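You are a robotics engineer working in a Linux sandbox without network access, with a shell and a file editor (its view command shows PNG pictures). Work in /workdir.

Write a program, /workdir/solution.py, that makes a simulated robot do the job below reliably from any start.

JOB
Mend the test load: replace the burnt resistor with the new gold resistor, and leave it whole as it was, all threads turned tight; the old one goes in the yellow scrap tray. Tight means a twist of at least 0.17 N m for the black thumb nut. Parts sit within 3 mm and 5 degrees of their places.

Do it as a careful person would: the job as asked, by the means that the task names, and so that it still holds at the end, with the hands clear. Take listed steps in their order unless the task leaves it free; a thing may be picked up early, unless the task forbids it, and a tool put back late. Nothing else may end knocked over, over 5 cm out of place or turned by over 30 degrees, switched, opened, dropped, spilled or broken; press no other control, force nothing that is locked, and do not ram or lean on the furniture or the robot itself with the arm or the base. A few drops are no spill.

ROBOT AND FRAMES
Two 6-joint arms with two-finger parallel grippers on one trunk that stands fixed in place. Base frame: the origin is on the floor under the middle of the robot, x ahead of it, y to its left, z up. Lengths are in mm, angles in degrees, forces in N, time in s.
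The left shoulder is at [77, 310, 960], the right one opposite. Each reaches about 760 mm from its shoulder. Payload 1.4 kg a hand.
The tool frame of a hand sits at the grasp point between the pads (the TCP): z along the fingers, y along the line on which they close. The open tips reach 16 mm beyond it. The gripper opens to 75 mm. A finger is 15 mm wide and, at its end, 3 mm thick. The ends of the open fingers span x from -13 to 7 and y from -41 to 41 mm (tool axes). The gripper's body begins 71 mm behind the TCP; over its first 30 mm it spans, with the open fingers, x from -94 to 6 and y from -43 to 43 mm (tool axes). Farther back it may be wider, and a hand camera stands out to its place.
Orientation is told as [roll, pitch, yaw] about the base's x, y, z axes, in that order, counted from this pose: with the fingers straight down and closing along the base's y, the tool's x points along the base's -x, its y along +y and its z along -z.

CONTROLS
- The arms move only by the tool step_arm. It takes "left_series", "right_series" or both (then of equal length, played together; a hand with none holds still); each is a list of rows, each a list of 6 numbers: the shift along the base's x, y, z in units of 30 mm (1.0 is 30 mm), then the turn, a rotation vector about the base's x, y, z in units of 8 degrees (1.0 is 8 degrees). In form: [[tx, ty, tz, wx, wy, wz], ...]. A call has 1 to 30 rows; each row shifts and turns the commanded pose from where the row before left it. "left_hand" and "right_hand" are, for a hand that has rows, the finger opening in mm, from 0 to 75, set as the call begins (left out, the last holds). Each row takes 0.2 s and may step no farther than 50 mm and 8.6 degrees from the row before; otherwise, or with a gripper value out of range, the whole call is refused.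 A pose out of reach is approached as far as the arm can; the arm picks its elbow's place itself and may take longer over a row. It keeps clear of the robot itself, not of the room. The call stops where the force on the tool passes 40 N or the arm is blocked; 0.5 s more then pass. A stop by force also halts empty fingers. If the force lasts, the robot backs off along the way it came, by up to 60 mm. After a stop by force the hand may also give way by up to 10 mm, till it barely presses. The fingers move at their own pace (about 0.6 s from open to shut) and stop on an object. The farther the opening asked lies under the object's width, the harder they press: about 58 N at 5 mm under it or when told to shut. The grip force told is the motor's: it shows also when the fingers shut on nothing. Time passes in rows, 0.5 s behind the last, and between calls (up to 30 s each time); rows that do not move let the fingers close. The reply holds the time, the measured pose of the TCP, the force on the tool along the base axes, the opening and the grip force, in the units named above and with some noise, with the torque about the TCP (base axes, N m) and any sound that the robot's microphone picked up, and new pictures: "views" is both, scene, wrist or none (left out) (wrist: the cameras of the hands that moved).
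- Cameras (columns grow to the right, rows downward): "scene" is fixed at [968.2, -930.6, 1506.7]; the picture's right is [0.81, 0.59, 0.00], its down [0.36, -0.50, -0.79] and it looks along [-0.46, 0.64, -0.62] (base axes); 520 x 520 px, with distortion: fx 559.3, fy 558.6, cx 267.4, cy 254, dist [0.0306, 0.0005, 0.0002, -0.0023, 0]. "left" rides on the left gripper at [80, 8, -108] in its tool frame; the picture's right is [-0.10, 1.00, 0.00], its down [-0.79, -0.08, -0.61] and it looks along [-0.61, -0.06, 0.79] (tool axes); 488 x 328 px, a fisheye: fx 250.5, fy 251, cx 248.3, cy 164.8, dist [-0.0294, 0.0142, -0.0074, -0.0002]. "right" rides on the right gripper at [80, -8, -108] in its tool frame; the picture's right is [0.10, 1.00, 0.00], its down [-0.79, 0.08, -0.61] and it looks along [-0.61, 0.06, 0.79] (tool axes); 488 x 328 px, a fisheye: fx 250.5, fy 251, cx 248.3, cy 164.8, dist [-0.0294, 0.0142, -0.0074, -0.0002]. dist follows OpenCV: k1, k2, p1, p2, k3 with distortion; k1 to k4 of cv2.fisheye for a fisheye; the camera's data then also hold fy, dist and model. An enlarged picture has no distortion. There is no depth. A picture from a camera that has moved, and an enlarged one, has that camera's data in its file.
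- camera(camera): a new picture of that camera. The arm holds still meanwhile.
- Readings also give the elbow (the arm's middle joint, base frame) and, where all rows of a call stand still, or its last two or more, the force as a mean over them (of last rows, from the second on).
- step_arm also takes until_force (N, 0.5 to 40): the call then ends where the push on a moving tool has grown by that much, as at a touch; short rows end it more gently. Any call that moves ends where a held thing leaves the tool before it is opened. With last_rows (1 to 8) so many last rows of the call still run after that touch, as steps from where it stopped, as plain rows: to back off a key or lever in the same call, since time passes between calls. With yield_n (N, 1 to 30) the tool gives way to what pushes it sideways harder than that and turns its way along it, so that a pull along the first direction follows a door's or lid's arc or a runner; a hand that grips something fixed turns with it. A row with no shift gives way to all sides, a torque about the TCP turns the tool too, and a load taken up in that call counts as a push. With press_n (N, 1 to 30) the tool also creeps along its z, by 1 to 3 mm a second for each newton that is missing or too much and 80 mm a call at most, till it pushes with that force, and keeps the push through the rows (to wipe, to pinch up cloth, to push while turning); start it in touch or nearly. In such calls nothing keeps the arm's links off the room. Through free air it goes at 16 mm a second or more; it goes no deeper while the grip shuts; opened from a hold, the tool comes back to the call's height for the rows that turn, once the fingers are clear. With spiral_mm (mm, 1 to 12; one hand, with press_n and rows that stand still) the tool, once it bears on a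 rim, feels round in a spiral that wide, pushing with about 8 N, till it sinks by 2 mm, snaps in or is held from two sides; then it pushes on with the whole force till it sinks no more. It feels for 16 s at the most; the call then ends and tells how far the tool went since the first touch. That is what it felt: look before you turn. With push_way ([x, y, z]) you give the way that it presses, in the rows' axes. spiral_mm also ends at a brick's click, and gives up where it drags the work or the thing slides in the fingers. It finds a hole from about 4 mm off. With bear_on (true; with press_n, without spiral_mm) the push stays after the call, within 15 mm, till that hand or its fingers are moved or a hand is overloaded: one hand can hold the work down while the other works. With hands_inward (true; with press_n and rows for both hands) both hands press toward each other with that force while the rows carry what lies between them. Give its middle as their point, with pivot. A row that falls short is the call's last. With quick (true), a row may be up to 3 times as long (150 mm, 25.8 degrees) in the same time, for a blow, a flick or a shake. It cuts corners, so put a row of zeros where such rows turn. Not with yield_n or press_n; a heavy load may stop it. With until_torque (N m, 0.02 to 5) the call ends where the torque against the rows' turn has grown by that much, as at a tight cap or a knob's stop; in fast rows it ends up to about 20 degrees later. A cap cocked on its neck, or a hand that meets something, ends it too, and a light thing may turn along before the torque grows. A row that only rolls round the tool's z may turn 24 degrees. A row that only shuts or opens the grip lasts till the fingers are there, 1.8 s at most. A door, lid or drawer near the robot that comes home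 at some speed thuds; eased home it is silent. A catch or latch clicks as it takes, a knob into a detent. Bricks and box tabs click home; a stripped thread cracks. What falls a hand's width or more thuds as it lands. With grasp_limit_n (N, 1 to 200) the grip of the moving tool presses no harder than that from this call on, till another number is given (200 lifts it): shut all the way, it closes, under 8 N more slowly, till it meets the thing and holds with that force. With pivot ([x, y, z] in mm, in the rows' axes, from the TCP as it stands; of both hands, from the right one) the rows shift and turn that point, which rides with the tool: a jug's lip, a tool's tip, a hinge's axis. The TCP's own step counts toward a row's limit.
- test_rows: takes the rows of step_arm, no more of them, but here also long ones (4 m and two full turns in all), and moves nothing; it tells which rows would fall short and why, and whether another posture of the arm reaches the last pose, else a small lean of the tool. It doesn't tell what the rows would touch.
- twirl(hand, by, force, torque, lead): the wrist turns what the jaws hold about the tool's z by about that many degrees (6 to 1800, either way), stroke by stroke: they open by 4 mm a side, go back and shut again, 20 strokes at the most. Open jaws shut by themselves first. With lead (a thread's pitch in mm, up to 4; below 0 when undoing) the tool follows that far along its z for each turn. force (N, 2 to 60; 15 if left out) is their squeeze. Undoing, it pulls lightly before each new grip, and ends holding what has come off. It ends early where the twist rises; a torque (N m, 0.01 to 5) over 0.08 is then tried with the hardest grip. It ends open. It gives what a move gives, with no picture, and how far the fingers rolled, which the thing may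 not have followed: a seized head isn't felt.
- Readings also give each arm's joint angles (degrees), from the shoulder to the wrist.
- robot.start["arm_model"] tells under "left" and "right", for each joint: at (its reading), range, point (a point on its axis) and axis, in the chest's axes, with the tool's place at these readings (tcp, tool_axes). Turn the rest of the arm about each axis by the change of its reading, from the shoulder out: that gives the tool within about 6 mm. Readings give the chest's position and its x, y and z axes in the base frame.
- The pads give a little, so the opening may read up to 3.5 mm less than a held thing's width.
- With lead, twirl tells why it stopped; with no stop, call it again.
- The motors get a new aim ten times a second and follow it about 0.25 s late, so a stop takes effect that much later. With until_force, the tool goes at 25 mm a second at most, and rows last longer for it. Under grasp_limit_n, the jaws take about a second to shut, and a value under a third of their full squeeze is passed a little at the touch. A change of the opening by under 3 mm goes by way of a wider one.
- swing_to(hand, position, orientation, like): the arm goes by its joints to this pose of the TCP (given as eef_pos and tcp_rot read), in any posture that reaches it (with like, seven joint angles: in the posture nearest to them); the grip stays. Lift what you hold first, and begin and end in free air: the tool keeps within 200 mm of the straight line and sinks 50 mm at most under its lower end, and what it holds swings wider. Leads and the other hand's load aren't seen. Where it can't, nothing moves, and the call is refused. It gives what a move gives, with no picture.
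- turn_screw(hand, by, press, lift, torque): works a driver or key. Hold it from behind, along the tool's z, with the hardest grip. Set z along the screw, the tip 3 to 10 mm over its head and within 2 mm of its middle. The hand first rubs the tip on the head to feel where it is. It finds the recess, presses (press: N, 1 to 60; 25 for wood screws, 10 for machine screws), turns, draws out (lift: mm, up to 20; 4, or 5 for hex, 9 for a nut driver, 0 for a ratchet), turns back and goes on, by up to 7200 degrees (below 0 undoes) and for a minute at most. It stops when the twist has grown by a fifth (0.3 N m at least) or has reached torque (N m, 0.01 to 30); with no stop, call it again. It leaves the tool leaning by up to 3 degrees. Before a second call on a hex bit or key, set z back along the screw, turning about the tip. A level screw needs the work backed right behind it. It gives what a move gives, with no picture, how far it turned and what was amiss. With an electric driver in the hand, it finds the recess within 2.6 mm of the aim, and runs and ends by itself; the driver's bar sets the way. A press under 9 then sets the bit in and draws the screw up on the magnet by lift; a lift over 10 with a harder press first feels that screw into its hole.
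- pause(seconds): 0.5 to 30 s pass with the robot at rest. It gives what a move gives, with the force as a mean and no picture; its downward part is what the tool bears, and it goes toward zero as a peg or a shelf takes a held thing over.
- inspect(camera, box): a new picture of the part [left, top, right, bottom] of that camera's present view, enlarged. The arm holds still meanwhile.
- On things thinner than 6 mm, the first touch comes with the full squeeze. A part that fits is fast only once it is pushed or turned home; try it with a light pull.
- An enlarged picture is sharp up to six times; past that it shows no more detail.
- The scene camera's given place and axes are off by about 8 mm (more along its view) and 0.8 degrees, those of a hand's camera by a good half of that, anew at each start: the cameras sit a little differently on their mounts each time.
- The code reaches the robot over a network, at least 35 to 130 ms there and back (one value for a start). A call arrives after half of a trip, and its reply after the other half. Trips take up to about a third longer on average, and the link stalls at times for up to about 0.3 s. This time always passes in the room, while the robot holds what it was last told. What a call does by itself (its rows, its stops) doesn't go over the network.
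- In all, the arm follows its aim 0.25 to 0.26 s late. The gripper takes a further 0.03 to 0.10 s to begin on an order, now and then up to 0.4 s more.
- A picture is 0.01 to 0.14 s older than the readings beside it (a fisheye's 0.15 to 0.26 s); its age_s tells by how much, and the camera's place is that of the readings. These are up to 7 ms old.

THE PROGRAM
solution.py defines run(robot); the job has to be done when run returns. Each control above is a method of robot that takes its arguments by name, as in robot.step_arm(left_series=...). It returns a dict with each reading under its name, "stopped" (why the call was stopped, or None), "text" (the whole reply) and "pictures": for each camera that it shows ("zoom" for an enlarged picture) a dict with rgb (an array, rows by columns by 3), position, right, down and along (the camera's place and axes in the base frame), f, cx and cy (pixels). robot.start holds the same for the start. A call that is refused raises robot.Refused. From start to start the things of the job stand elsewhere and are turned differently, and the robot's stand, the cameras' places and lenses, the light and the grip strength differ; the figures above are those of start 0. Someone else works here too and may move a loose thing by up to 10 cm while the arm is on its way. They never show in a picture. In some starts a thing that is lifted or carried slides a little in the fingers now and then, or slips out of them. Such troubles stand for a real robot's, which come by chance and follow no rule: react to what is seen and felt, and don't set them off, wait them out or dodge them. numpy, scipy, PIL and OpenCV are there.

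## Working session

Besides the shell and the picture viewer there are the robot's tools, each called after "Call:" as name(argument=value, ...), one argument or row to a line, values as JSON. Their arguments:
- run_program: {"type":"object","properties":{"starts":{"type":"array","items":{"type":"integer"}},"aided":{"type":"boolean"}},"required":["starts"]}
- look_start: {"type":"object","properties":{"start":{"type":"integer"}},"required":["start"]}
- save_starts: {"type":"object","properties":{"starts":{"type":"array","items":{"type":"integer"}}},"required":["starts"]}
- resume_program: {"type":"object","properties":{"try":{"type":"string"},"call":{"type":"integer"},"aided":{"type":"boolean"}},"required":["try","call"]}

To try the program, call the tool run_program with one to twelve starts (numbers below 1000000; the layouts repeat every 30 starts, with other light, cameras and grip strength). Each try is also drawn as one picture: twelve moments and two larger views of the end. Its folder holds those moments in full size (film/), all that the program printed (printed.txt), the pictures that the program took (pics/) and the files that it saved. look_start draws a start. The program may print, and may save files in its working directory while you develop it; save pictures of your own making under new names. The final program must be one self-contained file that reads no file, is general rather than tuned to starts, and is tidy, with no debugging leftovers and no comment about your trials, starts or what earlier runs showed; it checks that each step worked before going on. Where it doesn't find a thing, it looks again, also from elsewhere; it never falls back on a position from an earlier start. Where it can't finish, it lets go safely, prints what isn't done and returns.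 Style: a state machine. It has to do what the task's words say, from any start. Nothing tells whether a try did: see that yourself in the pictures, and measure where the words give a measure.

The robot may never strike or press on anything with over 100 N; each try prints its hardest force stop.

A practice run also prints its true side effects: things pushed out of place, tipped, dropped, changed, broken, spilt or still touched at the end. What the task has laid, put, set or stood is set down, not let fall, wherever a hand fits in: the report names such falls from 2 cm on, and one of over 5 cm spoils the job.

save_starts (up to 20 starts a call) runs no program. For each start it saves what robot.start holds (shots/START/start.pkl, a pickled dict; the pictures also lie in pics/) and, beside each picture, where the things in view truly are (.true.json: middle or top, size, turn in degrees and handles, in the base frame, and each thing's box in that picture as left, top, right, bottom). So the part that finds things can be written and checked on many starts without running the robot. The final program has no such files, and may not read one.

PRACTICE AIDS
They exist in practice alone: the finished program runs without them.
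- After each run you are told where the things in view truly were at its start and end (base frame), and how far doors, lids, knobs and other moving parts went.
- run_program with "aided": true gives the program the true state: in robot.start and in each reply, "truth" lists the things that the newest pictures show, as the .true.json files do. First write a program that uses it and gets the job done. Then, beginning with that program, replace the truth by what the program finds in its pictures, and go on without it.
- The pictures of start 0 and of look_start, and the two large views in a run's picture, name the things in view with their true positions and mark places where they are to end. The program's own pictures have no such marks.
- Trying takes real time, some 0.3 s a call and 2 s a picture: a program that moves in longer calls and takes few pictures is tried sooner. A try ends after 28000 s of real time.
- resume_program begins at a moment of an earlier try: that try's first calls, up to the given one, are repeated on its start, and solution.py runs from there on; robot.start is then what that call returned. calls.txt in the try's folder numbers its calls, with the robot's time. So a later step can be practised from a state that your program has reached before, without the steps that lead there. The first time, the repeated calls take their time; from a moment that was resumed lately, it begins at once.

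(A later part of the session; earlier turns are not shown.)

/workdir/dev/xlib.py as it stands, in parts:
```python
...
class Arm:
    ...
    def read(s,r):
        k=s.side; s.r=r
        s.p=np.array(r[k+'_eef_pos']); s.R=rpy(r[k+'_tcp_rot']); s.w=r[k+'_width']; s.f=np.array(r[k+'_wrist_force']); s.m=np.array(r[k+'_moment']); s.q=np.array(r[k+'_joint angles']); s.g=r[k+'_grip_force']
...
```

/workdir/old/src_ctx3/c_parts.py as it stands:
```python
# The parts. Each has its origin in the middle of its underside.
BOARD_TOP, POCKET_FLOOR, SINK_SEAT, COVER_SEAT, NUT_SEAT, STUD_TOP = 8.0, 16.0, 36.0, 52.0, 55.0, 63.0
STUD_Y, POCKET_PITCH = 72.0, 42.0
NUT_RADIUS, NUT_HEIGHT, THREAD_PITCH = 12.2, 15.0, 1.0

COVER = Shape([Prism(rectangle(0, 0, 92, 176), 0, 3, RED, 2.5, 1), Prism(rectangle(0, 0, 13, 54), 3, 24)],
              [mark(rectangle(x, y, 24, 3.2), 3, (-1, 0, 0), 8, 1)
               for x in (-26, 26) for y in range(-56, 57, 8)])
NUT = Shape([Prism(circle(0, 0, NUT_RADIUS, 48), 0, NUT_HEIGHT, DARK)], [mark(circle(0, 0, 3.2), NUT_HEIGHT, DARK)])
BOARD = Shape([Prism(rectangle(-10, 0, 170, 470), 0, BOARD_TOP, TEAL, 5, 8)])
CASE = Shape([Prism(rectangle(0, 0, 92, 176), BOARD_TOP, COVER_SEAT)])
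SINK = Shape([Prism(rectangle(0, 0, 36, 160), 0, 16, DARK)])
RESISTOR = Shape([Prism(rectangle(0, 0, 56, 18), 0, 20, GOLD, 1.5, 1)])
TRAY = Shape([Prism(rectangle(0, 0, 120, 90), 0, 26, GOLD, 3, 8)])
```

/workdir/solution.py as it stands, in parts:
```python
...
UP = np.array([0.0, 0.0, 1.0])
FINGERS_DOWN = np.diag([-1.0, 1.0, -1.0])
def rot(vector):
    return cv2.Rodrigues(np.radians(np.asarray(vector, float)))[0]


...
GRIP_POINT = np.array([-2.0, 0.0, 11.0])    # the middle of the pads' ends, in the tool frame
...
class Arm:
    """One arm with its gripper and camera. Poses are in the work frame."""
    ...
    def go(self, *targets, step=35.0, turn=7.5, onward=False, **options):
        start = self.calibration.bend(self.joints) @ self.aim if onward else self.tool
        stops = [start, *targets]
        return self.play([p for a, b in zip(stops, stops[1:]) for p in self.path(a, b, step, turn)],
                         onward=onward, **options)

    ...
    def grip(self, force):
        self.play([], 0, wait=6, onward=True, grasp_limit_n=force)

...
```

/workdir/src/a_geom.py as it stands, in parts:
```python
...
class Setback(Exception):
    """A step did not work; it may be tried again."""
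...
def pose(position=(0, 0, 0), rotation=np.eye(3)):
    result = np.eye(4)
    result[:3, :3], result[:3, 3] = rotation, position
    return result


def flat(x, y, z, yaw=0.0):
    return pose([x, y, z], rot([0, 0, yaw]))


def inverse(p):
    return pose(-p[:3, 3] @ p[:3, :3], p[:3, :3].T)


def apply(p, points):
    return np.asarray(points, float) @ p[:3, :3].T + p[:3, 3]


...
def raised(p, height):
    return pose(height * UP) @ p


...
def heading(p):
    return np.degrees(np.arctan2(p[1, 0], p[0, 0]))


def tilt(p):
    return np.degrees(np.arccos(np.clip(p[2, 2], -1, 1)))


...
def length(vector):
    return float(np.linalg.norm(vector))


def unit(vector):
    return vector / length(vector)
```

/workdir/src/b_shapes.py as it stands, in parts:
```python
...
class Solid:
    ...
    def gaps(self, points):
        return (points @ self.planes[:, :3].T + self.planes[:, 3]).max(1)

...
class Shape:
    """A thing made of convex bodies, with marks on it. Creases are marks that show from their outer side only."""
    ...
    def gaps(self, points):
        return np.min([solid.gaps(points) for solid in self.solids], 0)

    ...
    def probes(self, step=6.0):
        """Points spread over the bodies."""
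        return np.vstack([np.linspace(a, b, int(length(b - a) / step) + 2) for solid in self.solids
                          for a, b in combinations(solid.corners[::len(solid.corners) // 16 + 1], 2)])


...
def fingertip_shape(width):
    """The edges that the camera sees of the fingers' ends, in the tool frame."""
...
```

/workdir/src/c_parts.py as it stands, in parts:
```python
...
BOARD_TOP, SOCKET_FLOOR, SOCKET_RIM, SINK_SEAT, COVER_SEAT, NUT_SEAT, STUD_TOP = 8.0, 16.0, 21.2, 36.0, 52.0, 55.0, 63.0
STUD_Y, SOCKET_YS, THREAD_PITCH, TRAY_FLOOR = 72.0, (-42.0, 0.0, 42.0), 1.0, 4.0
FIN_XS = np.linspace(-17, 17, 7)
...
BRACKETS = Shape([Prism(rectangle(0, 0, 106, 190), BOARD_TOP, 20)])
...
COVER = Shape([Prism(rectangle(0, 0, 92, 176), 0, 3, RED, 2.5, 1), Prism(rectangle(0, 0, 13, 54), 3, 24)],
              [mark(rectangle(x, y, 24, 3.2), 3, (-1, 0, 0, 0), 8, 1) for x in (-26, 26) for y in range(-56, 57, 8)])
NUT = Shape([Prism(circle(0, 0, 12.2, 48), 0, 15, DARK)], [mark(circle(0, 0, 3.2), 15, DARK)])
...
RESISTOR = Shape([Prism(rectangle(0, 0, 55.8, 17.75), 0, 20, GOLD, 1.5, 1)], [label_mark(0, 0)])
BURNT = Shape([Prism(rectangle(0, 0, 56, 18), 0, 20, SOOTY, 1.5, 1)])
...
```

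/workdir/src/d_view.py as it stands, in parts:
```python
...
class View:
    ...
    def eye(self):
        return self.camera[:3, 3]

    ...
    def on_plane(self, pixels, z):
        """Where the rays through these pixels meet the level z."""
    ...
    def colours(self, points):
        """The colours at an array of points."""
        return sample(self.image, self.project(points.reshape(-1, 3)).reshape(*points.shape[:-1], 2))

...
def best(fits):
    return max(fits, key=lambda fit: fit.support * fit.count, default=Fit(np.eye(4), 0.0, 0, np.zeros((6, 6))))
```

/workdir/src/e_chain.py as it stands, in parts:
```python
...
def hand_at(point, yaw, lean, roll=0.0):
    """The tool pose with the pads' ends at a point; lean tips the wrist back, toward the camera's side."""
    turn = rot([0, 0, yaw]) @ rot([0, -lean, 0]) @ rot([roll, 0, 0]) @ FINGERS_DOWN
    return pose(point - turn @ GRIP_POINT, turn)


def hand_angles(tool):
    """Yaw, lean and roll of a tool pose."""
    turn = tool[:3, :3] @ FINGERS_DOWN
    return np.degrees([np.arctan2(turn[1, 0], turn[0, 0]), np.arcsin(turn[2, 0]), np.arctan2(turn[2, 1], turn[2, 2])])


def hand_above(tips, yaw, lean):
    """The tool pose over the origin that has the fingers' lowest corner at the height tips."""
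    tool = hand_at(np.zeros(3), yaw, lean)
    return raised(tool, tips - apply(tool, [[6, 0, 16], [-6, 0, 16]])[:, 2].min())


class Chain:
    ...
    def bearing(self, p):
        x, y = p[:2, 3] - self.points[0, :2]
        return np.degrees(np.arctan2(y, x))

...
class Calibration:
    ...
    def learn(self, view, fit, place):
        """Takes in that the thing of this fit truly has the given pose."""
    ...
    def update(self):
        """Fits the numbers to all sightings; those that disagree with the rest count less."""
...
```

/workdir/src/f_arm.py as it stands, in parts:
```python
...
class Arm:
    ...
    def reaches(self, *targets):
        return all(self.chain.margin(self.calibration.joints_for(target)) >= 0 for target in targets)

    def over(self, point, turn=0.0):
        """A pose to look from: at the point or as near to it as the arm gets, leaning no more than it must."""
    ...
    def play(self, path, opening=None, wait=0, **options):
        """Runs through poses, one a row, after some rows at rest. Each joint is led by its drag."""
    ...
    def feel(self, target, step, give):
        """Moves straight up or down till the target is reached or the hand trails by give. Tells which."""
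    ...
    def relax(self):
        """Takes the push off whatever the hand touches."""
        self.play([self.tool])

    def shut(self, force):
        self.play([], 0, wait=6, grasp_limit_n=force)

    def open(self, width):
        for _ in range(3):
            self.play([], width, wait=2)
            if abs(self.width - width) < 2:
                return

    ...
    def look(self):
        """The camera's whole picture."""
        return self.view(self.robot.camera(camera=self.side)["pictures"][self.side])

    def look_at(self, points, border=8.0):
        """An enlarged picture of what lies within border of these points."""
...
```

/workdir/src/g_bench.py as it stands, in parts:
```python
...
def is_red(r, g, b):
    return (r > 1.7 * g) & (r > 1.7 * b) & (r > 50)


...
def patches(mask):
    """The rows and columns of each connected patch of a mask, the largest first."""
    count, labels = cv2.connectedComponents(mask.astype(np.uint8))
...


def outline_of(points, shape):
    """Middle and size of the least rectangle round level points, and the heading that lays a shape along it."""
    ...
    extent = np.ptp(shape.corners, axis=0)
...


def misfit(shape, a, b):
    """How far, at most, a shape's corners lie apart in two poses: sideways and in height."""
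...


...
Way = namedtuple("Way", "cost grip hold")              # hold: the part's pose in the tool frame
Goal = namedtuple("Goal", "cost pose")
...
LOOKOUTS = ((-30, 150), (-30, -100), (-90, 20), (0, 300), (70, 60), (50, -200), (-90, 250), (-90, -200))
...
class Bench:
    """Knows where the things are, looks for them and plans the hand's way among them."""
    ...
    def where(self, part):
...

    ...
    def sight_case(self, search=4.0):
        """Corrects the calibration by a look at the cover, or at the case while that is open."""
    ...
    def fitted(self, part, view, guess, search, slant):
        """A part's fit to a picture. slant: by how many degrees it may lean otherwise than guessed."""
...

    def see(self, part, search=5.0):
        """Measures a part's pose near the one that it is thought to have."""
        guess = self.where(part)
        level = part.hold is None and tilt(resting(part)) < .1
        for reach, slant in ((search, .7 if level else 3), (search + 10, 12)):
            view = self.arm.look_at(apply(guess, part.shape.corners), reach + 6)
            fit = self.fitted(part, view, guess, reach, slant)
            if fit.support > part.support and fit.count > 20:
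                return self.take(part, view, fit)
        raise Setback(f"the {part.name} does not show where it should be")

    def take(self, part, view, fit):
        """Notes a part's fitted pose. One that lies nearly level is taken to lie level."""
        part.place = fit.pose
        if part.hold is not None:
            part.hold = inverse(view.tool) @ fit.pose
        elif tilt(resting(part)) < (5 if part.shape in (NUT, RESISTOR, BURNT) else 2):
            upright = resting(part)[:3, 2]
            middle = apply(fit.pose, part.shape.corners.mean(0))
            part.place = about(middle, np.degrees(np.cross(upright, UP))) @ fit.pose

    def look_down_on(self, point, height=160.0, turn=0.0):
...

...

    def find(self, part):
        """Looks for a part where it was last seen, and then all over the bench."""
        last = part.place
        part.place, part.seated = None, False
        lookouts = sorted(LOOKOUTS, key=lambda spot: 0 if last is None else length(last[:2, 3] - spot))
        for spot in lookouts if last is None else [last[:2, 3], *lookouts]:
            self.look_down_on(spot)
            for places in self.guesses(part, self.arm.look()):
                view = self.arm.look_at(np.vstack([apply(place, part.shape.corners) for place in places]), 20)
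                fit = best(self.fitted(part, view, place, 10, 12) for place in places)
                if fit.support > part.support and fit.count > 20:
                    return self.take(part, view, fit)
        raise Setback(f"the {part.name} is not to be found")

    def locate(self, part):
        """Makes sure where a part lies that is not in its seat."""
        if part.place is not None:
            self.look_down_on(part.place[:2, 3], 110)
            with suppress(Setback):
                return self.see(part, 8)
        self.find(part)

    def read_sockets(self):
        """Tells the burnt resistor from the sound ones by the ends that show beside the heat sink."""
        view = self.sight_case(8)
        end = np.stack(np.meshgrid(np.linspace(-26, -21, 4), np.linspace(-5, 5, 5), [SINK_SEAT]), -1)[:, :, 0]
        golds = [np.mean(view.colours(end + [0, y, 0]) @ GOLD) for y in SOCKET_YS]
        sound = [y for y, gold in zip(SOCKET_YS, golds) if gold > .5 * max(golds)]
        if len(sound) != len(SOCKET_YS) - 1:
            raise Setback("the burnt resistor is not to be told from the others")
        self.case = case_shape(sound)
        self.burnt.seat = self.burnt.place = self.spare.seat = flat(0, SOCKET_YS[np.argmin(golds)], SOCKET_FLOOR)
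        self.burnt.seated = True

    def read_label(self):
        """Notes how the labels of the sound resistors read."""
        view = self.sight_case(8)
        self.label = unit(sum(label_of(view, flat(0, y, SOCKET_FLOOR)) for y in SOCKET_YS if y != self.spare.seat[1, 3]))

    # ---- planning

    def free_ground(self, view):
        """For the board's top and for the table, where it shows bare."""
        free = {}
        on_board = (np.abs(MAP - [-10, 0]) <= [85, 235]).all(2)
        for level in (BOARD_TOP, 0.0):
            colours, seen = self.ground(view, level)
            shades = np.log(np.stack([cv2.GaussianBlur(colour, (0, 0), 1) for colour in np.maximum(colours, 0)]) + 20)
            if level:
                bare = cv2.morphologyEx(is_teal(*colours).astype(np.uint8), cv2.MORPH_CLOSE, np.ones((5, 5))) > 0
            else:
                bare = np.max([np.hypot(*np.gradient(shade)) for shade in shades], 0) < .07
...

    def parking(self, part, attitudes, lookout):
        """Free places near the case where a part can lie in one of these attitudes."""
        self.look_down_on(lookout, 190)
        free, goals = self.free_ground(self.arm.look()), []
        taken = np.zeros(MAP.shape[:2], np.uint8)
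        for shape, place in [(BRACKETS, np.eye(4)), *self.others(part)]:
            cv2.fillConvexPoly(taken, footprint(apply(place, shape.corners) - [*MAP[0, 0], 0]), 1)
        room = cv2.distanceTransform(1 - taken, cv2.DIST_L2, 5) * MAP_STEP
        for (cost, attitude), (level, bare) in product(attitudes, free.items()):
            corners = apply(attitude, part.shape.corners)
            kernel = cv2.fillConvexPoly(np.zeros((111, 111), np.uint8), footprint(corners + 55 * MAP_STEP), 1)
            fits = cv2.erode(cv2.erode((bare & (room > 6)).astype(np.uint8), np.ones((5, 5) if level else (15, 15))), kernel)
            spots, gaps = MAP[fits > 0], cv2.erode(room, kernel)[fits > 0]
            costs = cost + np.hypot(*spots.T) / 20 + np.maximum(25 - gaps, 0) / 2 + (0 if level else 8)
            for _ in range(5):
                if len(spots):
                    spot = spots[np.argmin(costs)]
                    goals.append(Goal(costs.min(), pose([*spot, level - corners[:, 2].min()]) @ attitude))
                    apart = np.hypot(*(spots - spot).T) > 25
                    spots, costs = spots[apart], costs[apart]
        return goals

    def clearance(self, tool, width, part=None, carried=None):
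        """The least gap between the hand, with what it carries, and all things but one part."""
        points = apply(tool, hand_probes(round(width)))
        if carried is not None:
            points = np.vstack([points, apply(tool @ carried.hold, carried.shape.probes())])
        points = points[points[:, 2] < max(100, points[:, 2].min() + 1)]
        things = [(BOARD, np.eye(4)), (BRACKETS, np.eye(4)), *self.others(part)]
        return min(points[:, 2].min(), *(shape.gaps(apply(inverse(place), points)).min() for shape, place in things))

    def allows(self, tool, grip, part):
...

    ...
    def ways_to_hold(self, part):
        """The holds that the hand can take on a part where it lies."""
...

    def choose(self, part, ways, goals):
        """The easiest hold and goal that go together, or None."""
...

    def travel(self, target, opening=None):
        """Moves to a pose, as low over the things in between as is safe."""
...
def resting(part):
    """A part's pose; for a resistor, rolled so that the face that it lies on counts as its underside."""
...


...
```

```bash
cd /workdir && python - <<'E'
p='src/g_bench.py'; s=open(p).read()
old=s[s.index("    def see(self, part"):s.index("    def take(self")]
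new='''    def see(self, part, search=5.0):
        """Measures a part's pose near the one that it is thought to have. Returns the view."""
        guess = self.where(part)
        level = part.hold is None and tilt(resting(part)) < .1
        for reach, slant in ((search, .7 if level else 3), (search + 10, 12)):
            view = self.arm.look_at(apply(guess, part.shape.corners), reach + 6)
            fit = self.fitted(part, view, guess, reach, slant)
            if fit.support > part.support and fit.count > 20:
                self.take(part, view, fit)
                return view
        raise Setback(f"the {part.name} does not show where it should be")

'''
s=s.replace(old,new)
old=s[s.index("    def locate(self, part"):s.index("    def read_sockets(self")]
new='''    def locate(self, part):
        """Makes sure where a part lies, and whether it is in its seat."""
        if part.place is not None:
            self.look_down_on(part.place[:2, 3], part.place[2, 3] + 90)
            with suppress(Setback):
                if (np.abs(part.place[:2, 3]) < [50, 90]).all():
                    view = self.sight_case(8)
                    if part is self.burnt and part.seated and self.is_sooty(view, part.seat):
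                        return
                return self.judge_seat(part, self.see(part, 8))
        self.find(part)

    def is_sooty(self, view, place):
        """Whether the top of a resistor at this place is much darker than those of the sound ones."""
        top = np.stack(np.meshgrid(np.linspace(-24, 24, 13), np.linspace(-6, 6, 5), [20]), -1)[:, :, 0]
        shades = [np.median(view.colours(apply(flat(0, y, SOCKET_FLOOR), top))[..., 1]) for y in SOCKET_YS]
        return np.median(view.colours(apply(place, top))[..., 1]) < .45 * max(shades)

    def judge_seat(self, part, view):
        """Notes whether a part just seen is in its seat; for a nut, whether it is on its stud and how high."""
        if part.seat is None:
            return
        middle = part.shape.corners.mean(0)
        ray, target = apply(part.place, middle) - view.eye, apply(part.seat, middle)
        if part.shape is NUT:
            nearest = view.eye + ray * ((target - view.eye)[:2] @ ray[:2]) / (ray[:2] @ ray[:2])
            part.seated = length((nearest - target)[:2]) < 2.5 and -2 < nearest[2] - target[2] < THREAD_LENGTH + 1.2
            place = raised(part.seat, nearest[2] - target[2])
        else:
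            depth = np.clip(length(target - view.eye) - length(ray), -2.5, 2.5)
            sideways, upward = min(misfit(part.shape, pose(depth * unit(ray)) @ part.place, part.seat @ flat(0, 0, 0, turn))
                                   for turn in (0, 180))
            part.seated, place = sideways < 2.5 and upward < 2, part.seat
        if part.seated:
            part.place = place

'''
s=s.replace(old,new)
s=s.replace('''                if fit.support > part.support and fit.count > 20:
                    return self.take(part, view, fit)
        raise Setback(f"the {part.name} is not to be found")''','''                if fit.support > part.support and fit.count > 20:
                    self.take(part, view, fit)
                    return self.judge_seat(part, view)
        raise Setback(f"the {part.name} is not to be found")''')
s=s.replace('''    def clearance(self, tool''','''    def tray_places(self):
        """Where the burnt resistor can lie in the tray."""
        places = [flat(x, y, TRAY_FLOOR, yaw) for x, y, yaw in product((0, -18, 18), (0, -15, 15), range(0, 360, 15))]
        return [Goal(length(place[:2, 3]) / 5, self.tray.place @ place)
                for place in places if (np.abs(apply(place, BURNT.corners)[:, :2]) < [50, 35]).all()]

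    def is_in_tray(self, part):
        return (np.abs(apply(inverse(self.tray.place) @ part.place, 10 * UP) - [0, 0, 14]) < [50, 35, 10]).all()

    def is_aside(self, part):
        """Whether a part lies low and clear of the case."""
        return part.place[2, 3] < 14 and BRACKETS.gaps(apply(part.place, part.shape.probes()) * [1, 1, 0] + 14 * UP).min() > 2

    def clearance(self, tool''')
open(p,'w').write(s)
p='src/c_parts.py'; s=open(p).read()
s=s.replace("STUD_Y, SOCKET_YS, THREAD_PITCH, TRAY_FLOOR = 72.0, (-42.0, 0.0, 42.0), 1.0, 4.0","STUD_Y, SOCKET_YS, THREAD_PITCH, THREAD_LENGTH, TRAY_FLOOR = 72.0, (-42.0, 0.0, 42.0), 1.0, 6.0, 4.0")
open(p,'w').write(s)
E
cat > src/h_swing.py <<'E'
# ------------------------------------------------------------------ turning a nut

class Swing:
    """The hand's arc round a stud, from its low to its high yaw. A rise is the nut's height over its seat.

    The camera tells at both ends and in the middle where the stud lies for the arm in that posture.
    """

    def __init__(self, bench, nut, leans=(20, 24, 28, 32, 36)):
        self.bench, self.arm, self.nut, self.sightings = bench, bench.arm, nut, {}
        self.grip = nut.grips[0]
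        ranges = {lean: self.range(hand_above(self.grip.tips, 0, lean)) for lean in leans}
        lean = max(leans, key=lambda lean: np.ptp(ranges[lean]) - 3 * lean)
        self.hand, (self.low, self.high) = hand_above(self.grip.tips, 0, lean), ranges[lean]
        if self.high - self.low < 40:
            raise Setback("the hand has no room to turn the nut")

    def range(self, hand):
        centre, ends = self.nut.seat[:3, 3], []
        for way in (-10, 10):
            yaw = self.arm.bearing(centre)
            for _ in range(10):
                yaw += way * self.bench.allows(flat(*centre, yaw + way) @ hand, self.grip, self.nut)
            ends.append(yaw)
        spare = max(ends[1] - ends[0] - 180, 0) / 2
        return ends[0] + spare, ends[1] - spare

    def poses(self, yaws, rises):
        centres = [(self.arm.calibration.tool(joints) @ seen)[:3, 3] for joints, seen in self.sightings.values()]
        terms = np.polyfit(list(self.sightings), centres, 2) if len(centres) == 3 else [self.nut.seat[:3, 3]]
        return [flat(*(np.polyval(terms, yaw) + rise * UP), yaw) @ self.hand for yaw, rise in zip(yaws, rises)]

    def at(self, yaw, rise):
        return self.poses([yaw], [rise])[0]

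    def sight(self, yaw):
        view = self.bench.sight_case(6)
        self.sightings[yaw] = view.joints, inverse(view.tool) @ self.nut.seat

    def measure(self, start, end, rise, opening=None):
        """Runs through the arc without touching the nut, and comes back to its start."""
        self.bench.travel(self.at(start, rise + 25), opening)
        self.bench.sight_case(8)
        for yaw in (start, (start + end) / 2, end):
            self.arm.go(self.at(yaw, rise))
            self.sight(yaw)
        self.arm.go(self.at(start, rise))

    def arc(self, start, end, rises, step):
        count = int(np.ceil(abs(end - start) / step)) + 1
        return self.poses(np.linspace(start, end, count)[1:], np.linspace(*rises, count)[1:])

    def stroke(self, start, end, rise, force):
        """Grips the nut and turns it, following the thread. Returns its new rise."""
        new = float(np.clip(rise + (end - start) / 360 * THREAD_PITCH, 0, THREAD_LENGTH))
        self.arm.play(self.arc(start, end, (rise, new), 22), 0, wait=5, quick=True, grasp_limit_n=force)
        if abs(self.arm.width - self.grip.width) > 4:
            raise Setback("the fingers lost the nut")
        self.nut.place = raised(self.nut.seat, new)
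        return new

    def back(self, start, end, rise):
        """Lets go of the nut and swings back."""
        self.arm.play(self.arc(end, start, (rise, rise), 22), self.grip.opening - 4, wait=2, quick=True)

    def rise_seen(self):
        self.bench.sight_case()
        self.bench.judge_seat(self.nut, self.bench.see(self.nut))
        if not self.nut.seated:
            raise Setback("the nut is not on its stud")
        return float(np.clip(self.nut.place[2, 3] - NUT_SEAT, 0, THREAD_LENGTH))

    def twist(self):
        """The twist that the hand puts on the nut, clockwise."""
        turn = self.arm.calibration.origin[:3, :3]
        lever = (self.arm.tool[:3, 3] - self.nut.seat[:3, 3]) / 1000
        return (turn @ self.arm.moment + np.cross(lever, turn @ self.arm.force))[2]


E
cat > src/i_job.py <<'E'
# ------------------------------------------------------------------ the job

Step = namedtuple("Step", "words state part", defaults=[None])

CASE_LOOKOUTS = ((330, 130), (330, -20), (420, 60), (260, 250), (260, -100))    # in the base frame
NUDGES = ((0, 0), (1.2, 0), (-1.2, 0), (0, 1), (0, -1), (2.4, 0), (-2.4, 0))
FIRM_GRIP, LIGHT_GRIP = 40, 10
TIGHT = 0.3
TRIES = 7


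class Job:
    """The state machine. Each state is a method that returns the next; each step of the agenda names its first."""

    def __init__(self, robot):
        self.robot, self.arm = robot, Arm(robot, "left")
        self.bench = bench = Bench(self.arm)
        self.agenda = [Step("move the right hand out of the way", self.make_room),
                       Step("find the case", self.find_case),
                       Step("calibrate hand and camera", self.calibrate),
                       Step("find the scrap tray and the new resistor", self.survey),
                       *(Step(f"take off the {part.name}", self.take_out, part) for part in (*bench.nuts, bench.cover)),
                       Step("find the burnt resistor", self.find_burnt),
                       Step("take out the heat sink", self.take_out, bench.sink),
                       Step("read the labels", self.read_labels),
                       Step("put the burnt resistor in the scrap tray", self.scrap, bench.burnt),
                       *(Step(f"fit the {part.name}", self.put_in, part)
                         for part in (bench.spare, bench.sink, bench.cover, *bench.nuts)),
                       Step("take the hand clear", self.withdraw)]
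        self.tries = 0
        self.goals = self.goal = self.way = self.swing = None

    @property
    def part(self):
        return self.agenda[0].part

    def run(self):
        state = self.begin
        while state:
            try:
                state = state()
            except (Setback, self.robot.Refused) as setback:
                print(f"Could not {self.agenda[0].words}: {setback}")
                self.tries += 1
                state = self.recover if self.tries <= TRIES else self.give_up

    def begin(self):
        """Starts the present step, or starts it anew."""
        self.tries += 1 / 4
        return self.agenda[0].state if self.tries <= TRIES else self.give_up

    def finish(self):
        del self.agenda[0]
        self.tries, self.swing = 0, None
        return self.begin if self.agenda else None

    # ---- getting ready

    def make_room(self):
        right = Arm(self.robot, "right")
        if right.point[1] > -200:
            right.go(pose([230, -300, right.tool[2, 3]], FINGERS_DOWN))
        return self.finish

    def find_case(self):
        """Finds the red cover and sets the work frame by it."""
        arm, calibration = self.arm, self.arm.calibration
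        height = apply(self.arm.chain.tool, GRIP_POINT)[2]
        spots = [np.array([x, y, height]) for x, y in CASE_LOOKOUTS]
        for _ in range(2 * len(spots)):
            if not spots:
                break
            spot = spots.pop(0)
            arm.go(next((tool for tool in (hand_at(spot, 0, lean) for lean in (6, 12)) if arm.reaches(tool)),
                        None) if arm.reaches(hand_at(spot, 0, 12)) else arm.over(spot), opening=0)
            view = arm.look()
            red = is_red(*cv2.GaussianBlur(view.image, (0, 0), .8).transpose(2, 0, 1)[:3])
            for patch in patches(cv2.morphologyEx(red.astype(np.uint8), cv2.MORPH_CLOSE, None))[:1]:
                middle, size, yaw = outline_of(view.on_plane(patch[:, ::-1], view.eye[2] - 300), COVER)
                scale = np.ptp(COVER.corners[:, 1]) / max(size[1], 1)
                guess = flat(*(view.eye + (np.r_[middle, view.eye[2] - 300] - view.eye) * scale), yaw)
                fit = view.fit(COVER, guess, [20, 20, 30, 6, 6, 6], reach=12)
                fit = view.fit(COVER, fit.pose, [20, 20, 30, 6, 6, 6], search=10, reach=3)
                if fit.support > .75 and fit.count > 220:
                    calibration.origin = inverse(flat(*(fit.pose[:3, 3] - COVER_SEAT * UP), heading(fit.pose)))
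                    calibration.learn(calibration.place(view), fit._replace(pose=calibration.origin @ fit.pose),
                                      self.bench.cover.seat)
                    return self.finish
                if len(patch) > 400 and .5 < scale < 2 and length(guess[:2, 3] - [70, 0] - spot[:2]) > 60:
                    spots.insert(0, np.r_[guess[:2, 3] - [70, 0], height])
        raise Setback("no red cover is to be seen")

    def calibrate(self):
        """Looks at the case from several sides, and at the fingertips against the bare board."""
        arm, calibration = self.arm, self.arm.calibration
        for point, turn in (((-20, 40, 170), 15), ((-10, 60, 135), -45), ((-30, -20, 135), 40)):
            arm.go(arm.over(np.array(point, float), turn), opening=60)
            self.bench.sight_case(16)
        tips = fingertip_shape(60)
        for point in ((-50, 160, 70), (-50, 200, 70), (-10, 150, 70), (-10, 200, 70)):
            arm.go(raised(arm.tool, max(120 - arm.point[2], 0)), *(raised(arm.over(np.array(point, float)), h) for h in (50, 0)))
            view = arm.look_at(apply(arm.tool, tips.corners), 20)
            view.camera, view.tool, view.hand = calibration.nominal_mount, np.eye(4), Shape([])
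            fit = best(view.fit(tips, pose(depth * unit(GRIP_POINT - view.eye)), [8, 8, 8, .4, .4, .4], search=14)
                       for depth in range(-18, 19, 6))
            if fit.support > .7:
                calibration.camera_shift = GRIP_POINT - apply(fit.pose, GRIP_POINT)
                calibration.update()
                arm.go(raised(arm.tool, 60), arm.over(np.array([-40.0, 40, 135])))
                self.bench.sight_case(12)
                return self.finish
        raise Setback("the fingertips do not show clearly")

    def survey(self):
        for part, lookout in ((self.bench.tray, (-20, -130)), (self.bench.spare, (-40, 120))):
            self.bench.find(part, lookout)
        return self.finish

    def find_burnt(self):
        self.bench.look_down_on((-10, 0), 130, 0)
        self.bench.read_sockets()
        return self.finish

    def read_labels(self):
        self.bench.look_down_on((10, 0), 110)
        self.bench.read_label()
        return self.finish

    # ---- what is to be done with a part

    def take_out(self):
        part, bench = self.part, self.bench
        bench.locate(part)
        if bench.is_aside(part):
            return self.finish
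        self.goals = bench.parking(part)
        return self.unscrew if part.shape is NUT and part.seated else self.approach

    def scrap(self):
        part, bench = self.part, self.bench
        bench.locate(part)
        if not part.seated:
            bench.locate(bench.tray)
            if bench.is_in_tray(part):
                return self.finish
        self.goals = bench.tray_places()
        return self.approach

    def put_in(self):
        part, bench = self.part, self.bench
        bench.locate(part)
        if part.seated:
            return self.run_down if part.shape is NUT else self.finish
        turns = range(0, 360, 15) if part.shape is NUT else [0]
        self.goals = [Goal(0, part.seat @ flat(0, 0, 0, turn)) for turn in turns]
        if not bench.choose(part, bench.ways_to_hold(part), self.goals):
            self.goals = bench.parking(part)
        return self.approach

    # ---- picking and placing

    def approach(self):
        """Brings the open fingers over the part, and looks whether it still lies as planned."""
        part, bench = self.part, self.bench
        choice = bench.choose(part, bench.ways_to_hold(part), self.goals)
        if not choice:
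            raise Setback(f"there is no way to take hold of the {part.name}")
        self.way, planned = choice[0], part.place
        for height in (50, part.shape.corners[:, 2].max() - self.way.grip.tips + 6):
            tool = raised(part.place @ inverse(self.way.hold), height)
            if height == 50:
                bench.travel(tool, self.way.grip.opening)
            else:
                self.arm.go(tool, step=10)
            if part.seated:
                bench.sight_case()
            else:
                bench.see(part, 8)
            if part.shape is NUT:
                part.place = pose(part.place[:3, 3], planned[:3, :3]) if tilt(part.place) < 1 else part.place
            if max(misfit(part.shape, planned, part.place)) > 10:
                return self.begin
        return self.grasp

    def grasp(self):
        part, arm = self.part, self.arm
        tool = part.place @ inverse(self.way.hold)
        arm.go(raised(tool, arm.tool[2, 3] - tool[2, 3]), step=5)
        if not arm.feel(tool, 7, 3):
            raise Setback("the fingers met something")
        arm.shut(FIRM_GRIP)
        part.hold = inverse(arm.tool) @ part.place
        self.check_hold()
        return self.lift

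    def lift(self):
        """Draws the part straight up, without forcing it."""
        part, arm = self.part, self.arm
        if not arm.feel(raised(arm.tool, (part.entry if part.seated else 0) + 8), 4, 12 if part.shape is BURNT else 7):
            raise Setback(f"the {part.name} does not come up")
        part.seated = False
        arm.go(raised(arm.tool, 12), step=6)
        return self.carry

    def check_hold(self):
        if abs(self.arm.width - self.way.grip.width) > 4:
            raise Setback(f"the fingers do not hold the {self.part.name}")

    def carry(self):
        part, bench = self.part, self.bench
        self.check_hold()
        if part is bench.burnt:
            bench.locate(bench.tray)
            self.goals = bench.tray_places()
        else:
            with suppress(Setback):
                bench.see(part)
        ways = [self.way._replace(hold=part.hold)]
        choice = bench.choose(part, ways, self.goals) or bench.choose(part, ways, bench.parking(part))
        if not choice:
            raise Setback(f"there is no place to put the {part.name}")
        self.goal = choice[1]
        to_seat = part.seat is not None and length((self.goal - part.seat)[:3, 3]) < 1
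        if to_seat and part.shape is NUT:
            return self.start_thread
        bench.travel(raised(self.goal, part.entry + 20 if to_seat else 30) @ inverse(part.hold))
        self.check_hold()
        return self.insert if to_seat else self.set_down

    def set_down(self):
        """Lowers the part till it rests."""
        part, bench, arm = self.part, self.bench, self.arm
        if part is bench.burnt:
            before = bench.tray.place
            bench.see(bench.tray, 8)
            self.goal = bench.tray.place @ inverse(before) @ self.goal
        else:
            with suppress(Setback):
                bench.see(part)
        tool = self.goal @ inverse(part.hold)
        arm.go(raised(tool, 25), step=8)
        if not arm.feel(raised(tool, 7), 9, 4):
            raise Setback("something lies in the way")
        if arm.feel(raised(tool, -14), 2.5, 3):
            raise Setback("there is no ground under the part")
        return self.let_go

    def align(self, target):
        """Brings the held part to a pose over the case, looking at both."""
        part, bench = self.part, self.bench
        for attempt in range(7):
            self.check_hold()
            bench.sight_case()
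            bench.see(part)
            if part.shape is NUT:
                target = pose(target[:3, 3], rot([0, 0, heading(part.place)]))
            sideways, upward = misfit(part.shape, part.place, target)
            if sideways < .5 + .1 * attempt and upward < 1.5:
                return
            higher = max(part.place[2, 3] - target[2, 3] - 8, 0) if attempt == 0 else 0
            self.arm.go(raised(target, min(higher, 6)) @ inverse(part.hold), step=6)
        raise Setback(f"the {part.name} does not come into line")

    def insert(self):
        """Lowers the part into its seat; where it catches, tries a little to the side."""
        part, arm = self.part, self.arm
        for nudge in NUDGES:
            self.align(pose([*nudge, part.entry + 4]) @ self.goal)
            above = arm.tool
            arm.feel(raised(above, -part.entry - 20), 2.5, 4)
            if self.bench.where(part)[2, 3] - self.goal[2, 3] < 2.5:
                return self.press_home if part is self.bench.spare else self.let_go
            arm.feel(raised(arm.tool, above[2, 3] - arm.tool[2, 3] + 1), 4, 7)
        raise Setback(f"the {part.name} does not go in")

    def press_home(self):
        """Presses the resistor into its socket and tries it with a light pull."""
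        arm = self.arm
        for give in (7, 10, 12):
            arm.feel(raised(arm.tool, -20), 2, give)
            arm.relax()
            if not arm.feel(raised(arm.tool, 8), 1.5, 2.5):
                arm.feel(raised(arm.tool, -20), 3, give)
                return self.let_go
        raise Setback("the resistor does not snap in")

    def let_go(self):
        part, arm = self.part, self.arm
        arm.relax()
        part.place, part.hold = self.bench.where(part), None
        arm.open(self.way.grip.opening)
        arm.go(raised(arm.tool, 30), step=10)
        return self.begin

    # ---- the nuts

    def unscrew(self):
        """Turns the nut, stroke by stroke, till it lifts off."""
        nut, arm = self.part, self.arm
        self.swing = swing = Swing(self.bench, nut)
        ends = swing.low, swing.high
        swing.measure(*ends, nut.place[2, 3] - NUT_SEAT + 6, swing.grip.opening)
        rise = swing.rise_seen()
        arm.go(swing.at(swing.low, rise), step=4)
        strokes = int((THREAD_LENGTH - rise + .3) / THREAD_PITCH * 360 / np.ptp(ends)) + 1
        for count in range(1, strokes + 5):
            rise = swing.stroke(*ends, rise, FIRM_GRIP if count == 1 else 16)
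            if count >= strokes:
                hold = inverse(arm.tool) @ nut.place
                if arm.feel(raised(arm.tool, 8), 2, 3.5):
                    self.way, nut.hold, nut.seated = Way(0, swing.grip, hold), hold, False
                    arm.shut(FIRM_GRIP)
                    arm.go(raised(arm.tool, 12), step=6)
                    return self.carry
                arm.play([swing.at(swing.high, rise)])
            swing.back(*ends, rise)
            if count % 4 == 1:
                swing.sight(swing.low)
                arm.play([swing.at(swing.low, rise)])
        raise Setback("the nut does not come off")

    def start_thread(self):
        """Sets the nut on its stud, gives it a first turn and tries it with a light pull."""
        nut, arm, bench = self.part, self.arm, self.bench
        self.swing = swing = Swing(bench, nut, [round(hand_angles(inverse(nut.hold))[1])])
        centred, top = swing.hand, THREAD_LENGTH + 6
        swing.measure(swing.high, swing.low, top + 5)
        for nudge in NUDGES:
            self.align(pose([*nudge, top]) @ nut.seat)
            swing.sight(swing.high)
            swing.hand = inverse(flat(*(nut.seat[:3, 3] + top * UP), swing.high)) @ raised(arm.tool, top + NUT_SEAT - nut.place[2, 3])
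            arm.feel(swing.at(swing.high, 0), 1.5, 2)
            rise = THREAD_LENGTH - 2
            arm.play(swing.arc(swing.high, swing.low, (rise, rise - .5), 8))
            if not arm.feel(swing.at(swing.low, top), 2, 3):
                arm.relax()
                nut.hold, nut.seated, nut.place = None, True, raised(nut.seat, THREAD_LENGTH - .5)
                arm.open(swing.grip.opening)
                swing.hand = centred
                arm.go(swing.at(swing.high, THREAD_LENGTH))
                return self.run_down
            arm.go(swing.at(swing.high, top + 2))
        raise Setback("the thread does not take")

    def run_down(self):
        """Turns the nut down with a grip so light that it slips when the nut is seated."""
        nut, arm = self.part, self.arm
        if not self.swing:
            self.swing = Swing(self.bench, nut)
            self.swing.measure(self.swing.high, self.swing.low, nut.place[2, 3] - NUT_SEAT + 6, self.swing.grip.opening)
        swing = self.swing
        ends = swing.high, swing.low
        for _ in range(8):
            rise = swing.rise_seen()
            swing.sight(swing.high)
            arm.go(swing.at(swing.high, rise), step=4)
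            if rise < .7:
                return self.tighten
            for _ in range(min(4, int(rise / THREAD_PITCH * 360 / np.ptp(ends)))):
                rise = swing.stroke(*ends, rise, LIGHT_GRIP)
                swing.back(*ends, rise)
        raise Setback("the nut does not go down")

    def tighten(self):
        """Turns the nut on in small steps till the twist is well over what is asked."""
        arm, swing = self.arm, self.swing
        for _ in range(4):
            arm.shut(FIRM_GRIP)
            for yaw in np.arange(swing.high, swing.low, -4)[1:]:
                arm.play([swing.at(yaw, 0)])
                if swing.twist() > TIGHT:
                    arm.relax()
                    arm.open(swing.grip.opening)
                    arm.go(raised(arm.tool, 40), step=10)
                    return self.finish
            swing.back(swing.high, swing.low, 0)
        raise Setback("the nut does not get tight")

    # ---- ends and setbacks

    def withdraw(self):
        self.bench.look_down_on((-20, 0), 190)
        print("The test load is mended.")
        return self.finish

    def recover(self):
        """Goes on with a part that is still held and free; else lets go, backs off and starts the step anew."""
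        part, arm = self.part, self.arm
        arm.relax()
        self.swing = None
        if part and part.hold is not None:
            if abs(arm.width - self.way.grip.width) <= 4 and arm.feel(raised(arm.tool, part.entry + 8), 4, 7):
                part.seated = False
                return self.carry
            arm.relax()
            part.place, part.hold = self.bench.where(part), None
        if arm.squeeze > 3:
            arm.open(min(arm.width + 14, 75))
        arm.go(raised(arm.tool, np.clip(130 - arm.point[2], 0, 50)), step=10)
        return self.begin

    def give_up(self):
        """Sets down what is held, takes the hand clear and tells what is left undone."""
        part, arm = self.part, self.arm
        if part and part.hold is not None:
            with suppress(Setback, self.robot.Refused):
                choice = self.bench.choose(part, [self.way._replace(hold=part.hold)], self.bench.parking(part))
                if choice:
                    self.bench.travel(raised(choice[1], 15) @ inverse(part.hold))
            with suppress(Setback, self.robot.Refused):
                arm.feel(raised(arm.tool, -arm.point[2]), 3, 3)
        for move in (arm.relax, lambda: arm.open(min(arm.width + 14, 75)), lambda: arm.go(raised(arm.tool, 60), step=10)):
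            with suppress(Setback, self.robot.Refused):
                move()
        print("Not done: " + "; ".join(step.words for step in self.agenda))


def run(robot):
    Job(robot).run()
E
python - <<'E'
p='/workdir/src/g_bench.py'; s=open(p).read()
old=s[s.index("    def find(self, part"):s.index("            self.look_down_on(spot)")]
new='''    def find(self, part, first):
        """Looks for a part near a first spot, and then all over the bench."""
        part.place, part.seated = None, False
        for spot in [first, *sorted(LOOKOUTS, key=lambda spot: length(np.subtract(first, spot)))]:
'''
s=s.replace(old,new)
s=s.replace("        self.find(part)\n","        self.find(part, LOOKOUTS[0] if part.place is None else part.place[:2, 3])\n")
old=s[s.index("    def parking(self"):s.index("        taken = np.zeros")]
new='''    def attitudes(self, part):
        """The ways, each with its cost, in which a part may be set down. A resistor comes nearer to lying label up."""
        roll = np.degrees(np.arctan2(part.place[2, 1], part.place[2, 2]))
        lying = pose(rotation=rot([roll - 70 * np.sign(roll) if abs(roll) > 45 else 0, 0, 0]))
        yaws = range(-180, 180, 30) if part.shape in (NUT, RESISTOR, BURNT) else (0, 90, -90)
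        return [Goal(abs(yaw) / 10 * (part is self.spare), flat(0, 0, 0, yaw) @ lying) for yaw in yaws]

    def parking(self, part):
        """Free places near the case where a part can be set down."""
        self.look_down_on((-45, 60 if part.shape is NUT else 230), 190)
        free, goals = self.free_ground(self.arm.look()), []
'''
s=s.replace(old,new).replace("product(attitudes, free.items())","product(self.attitudes(part), free.items())")
open(p,'w').write(s)
E
```

```text
(no output)
```

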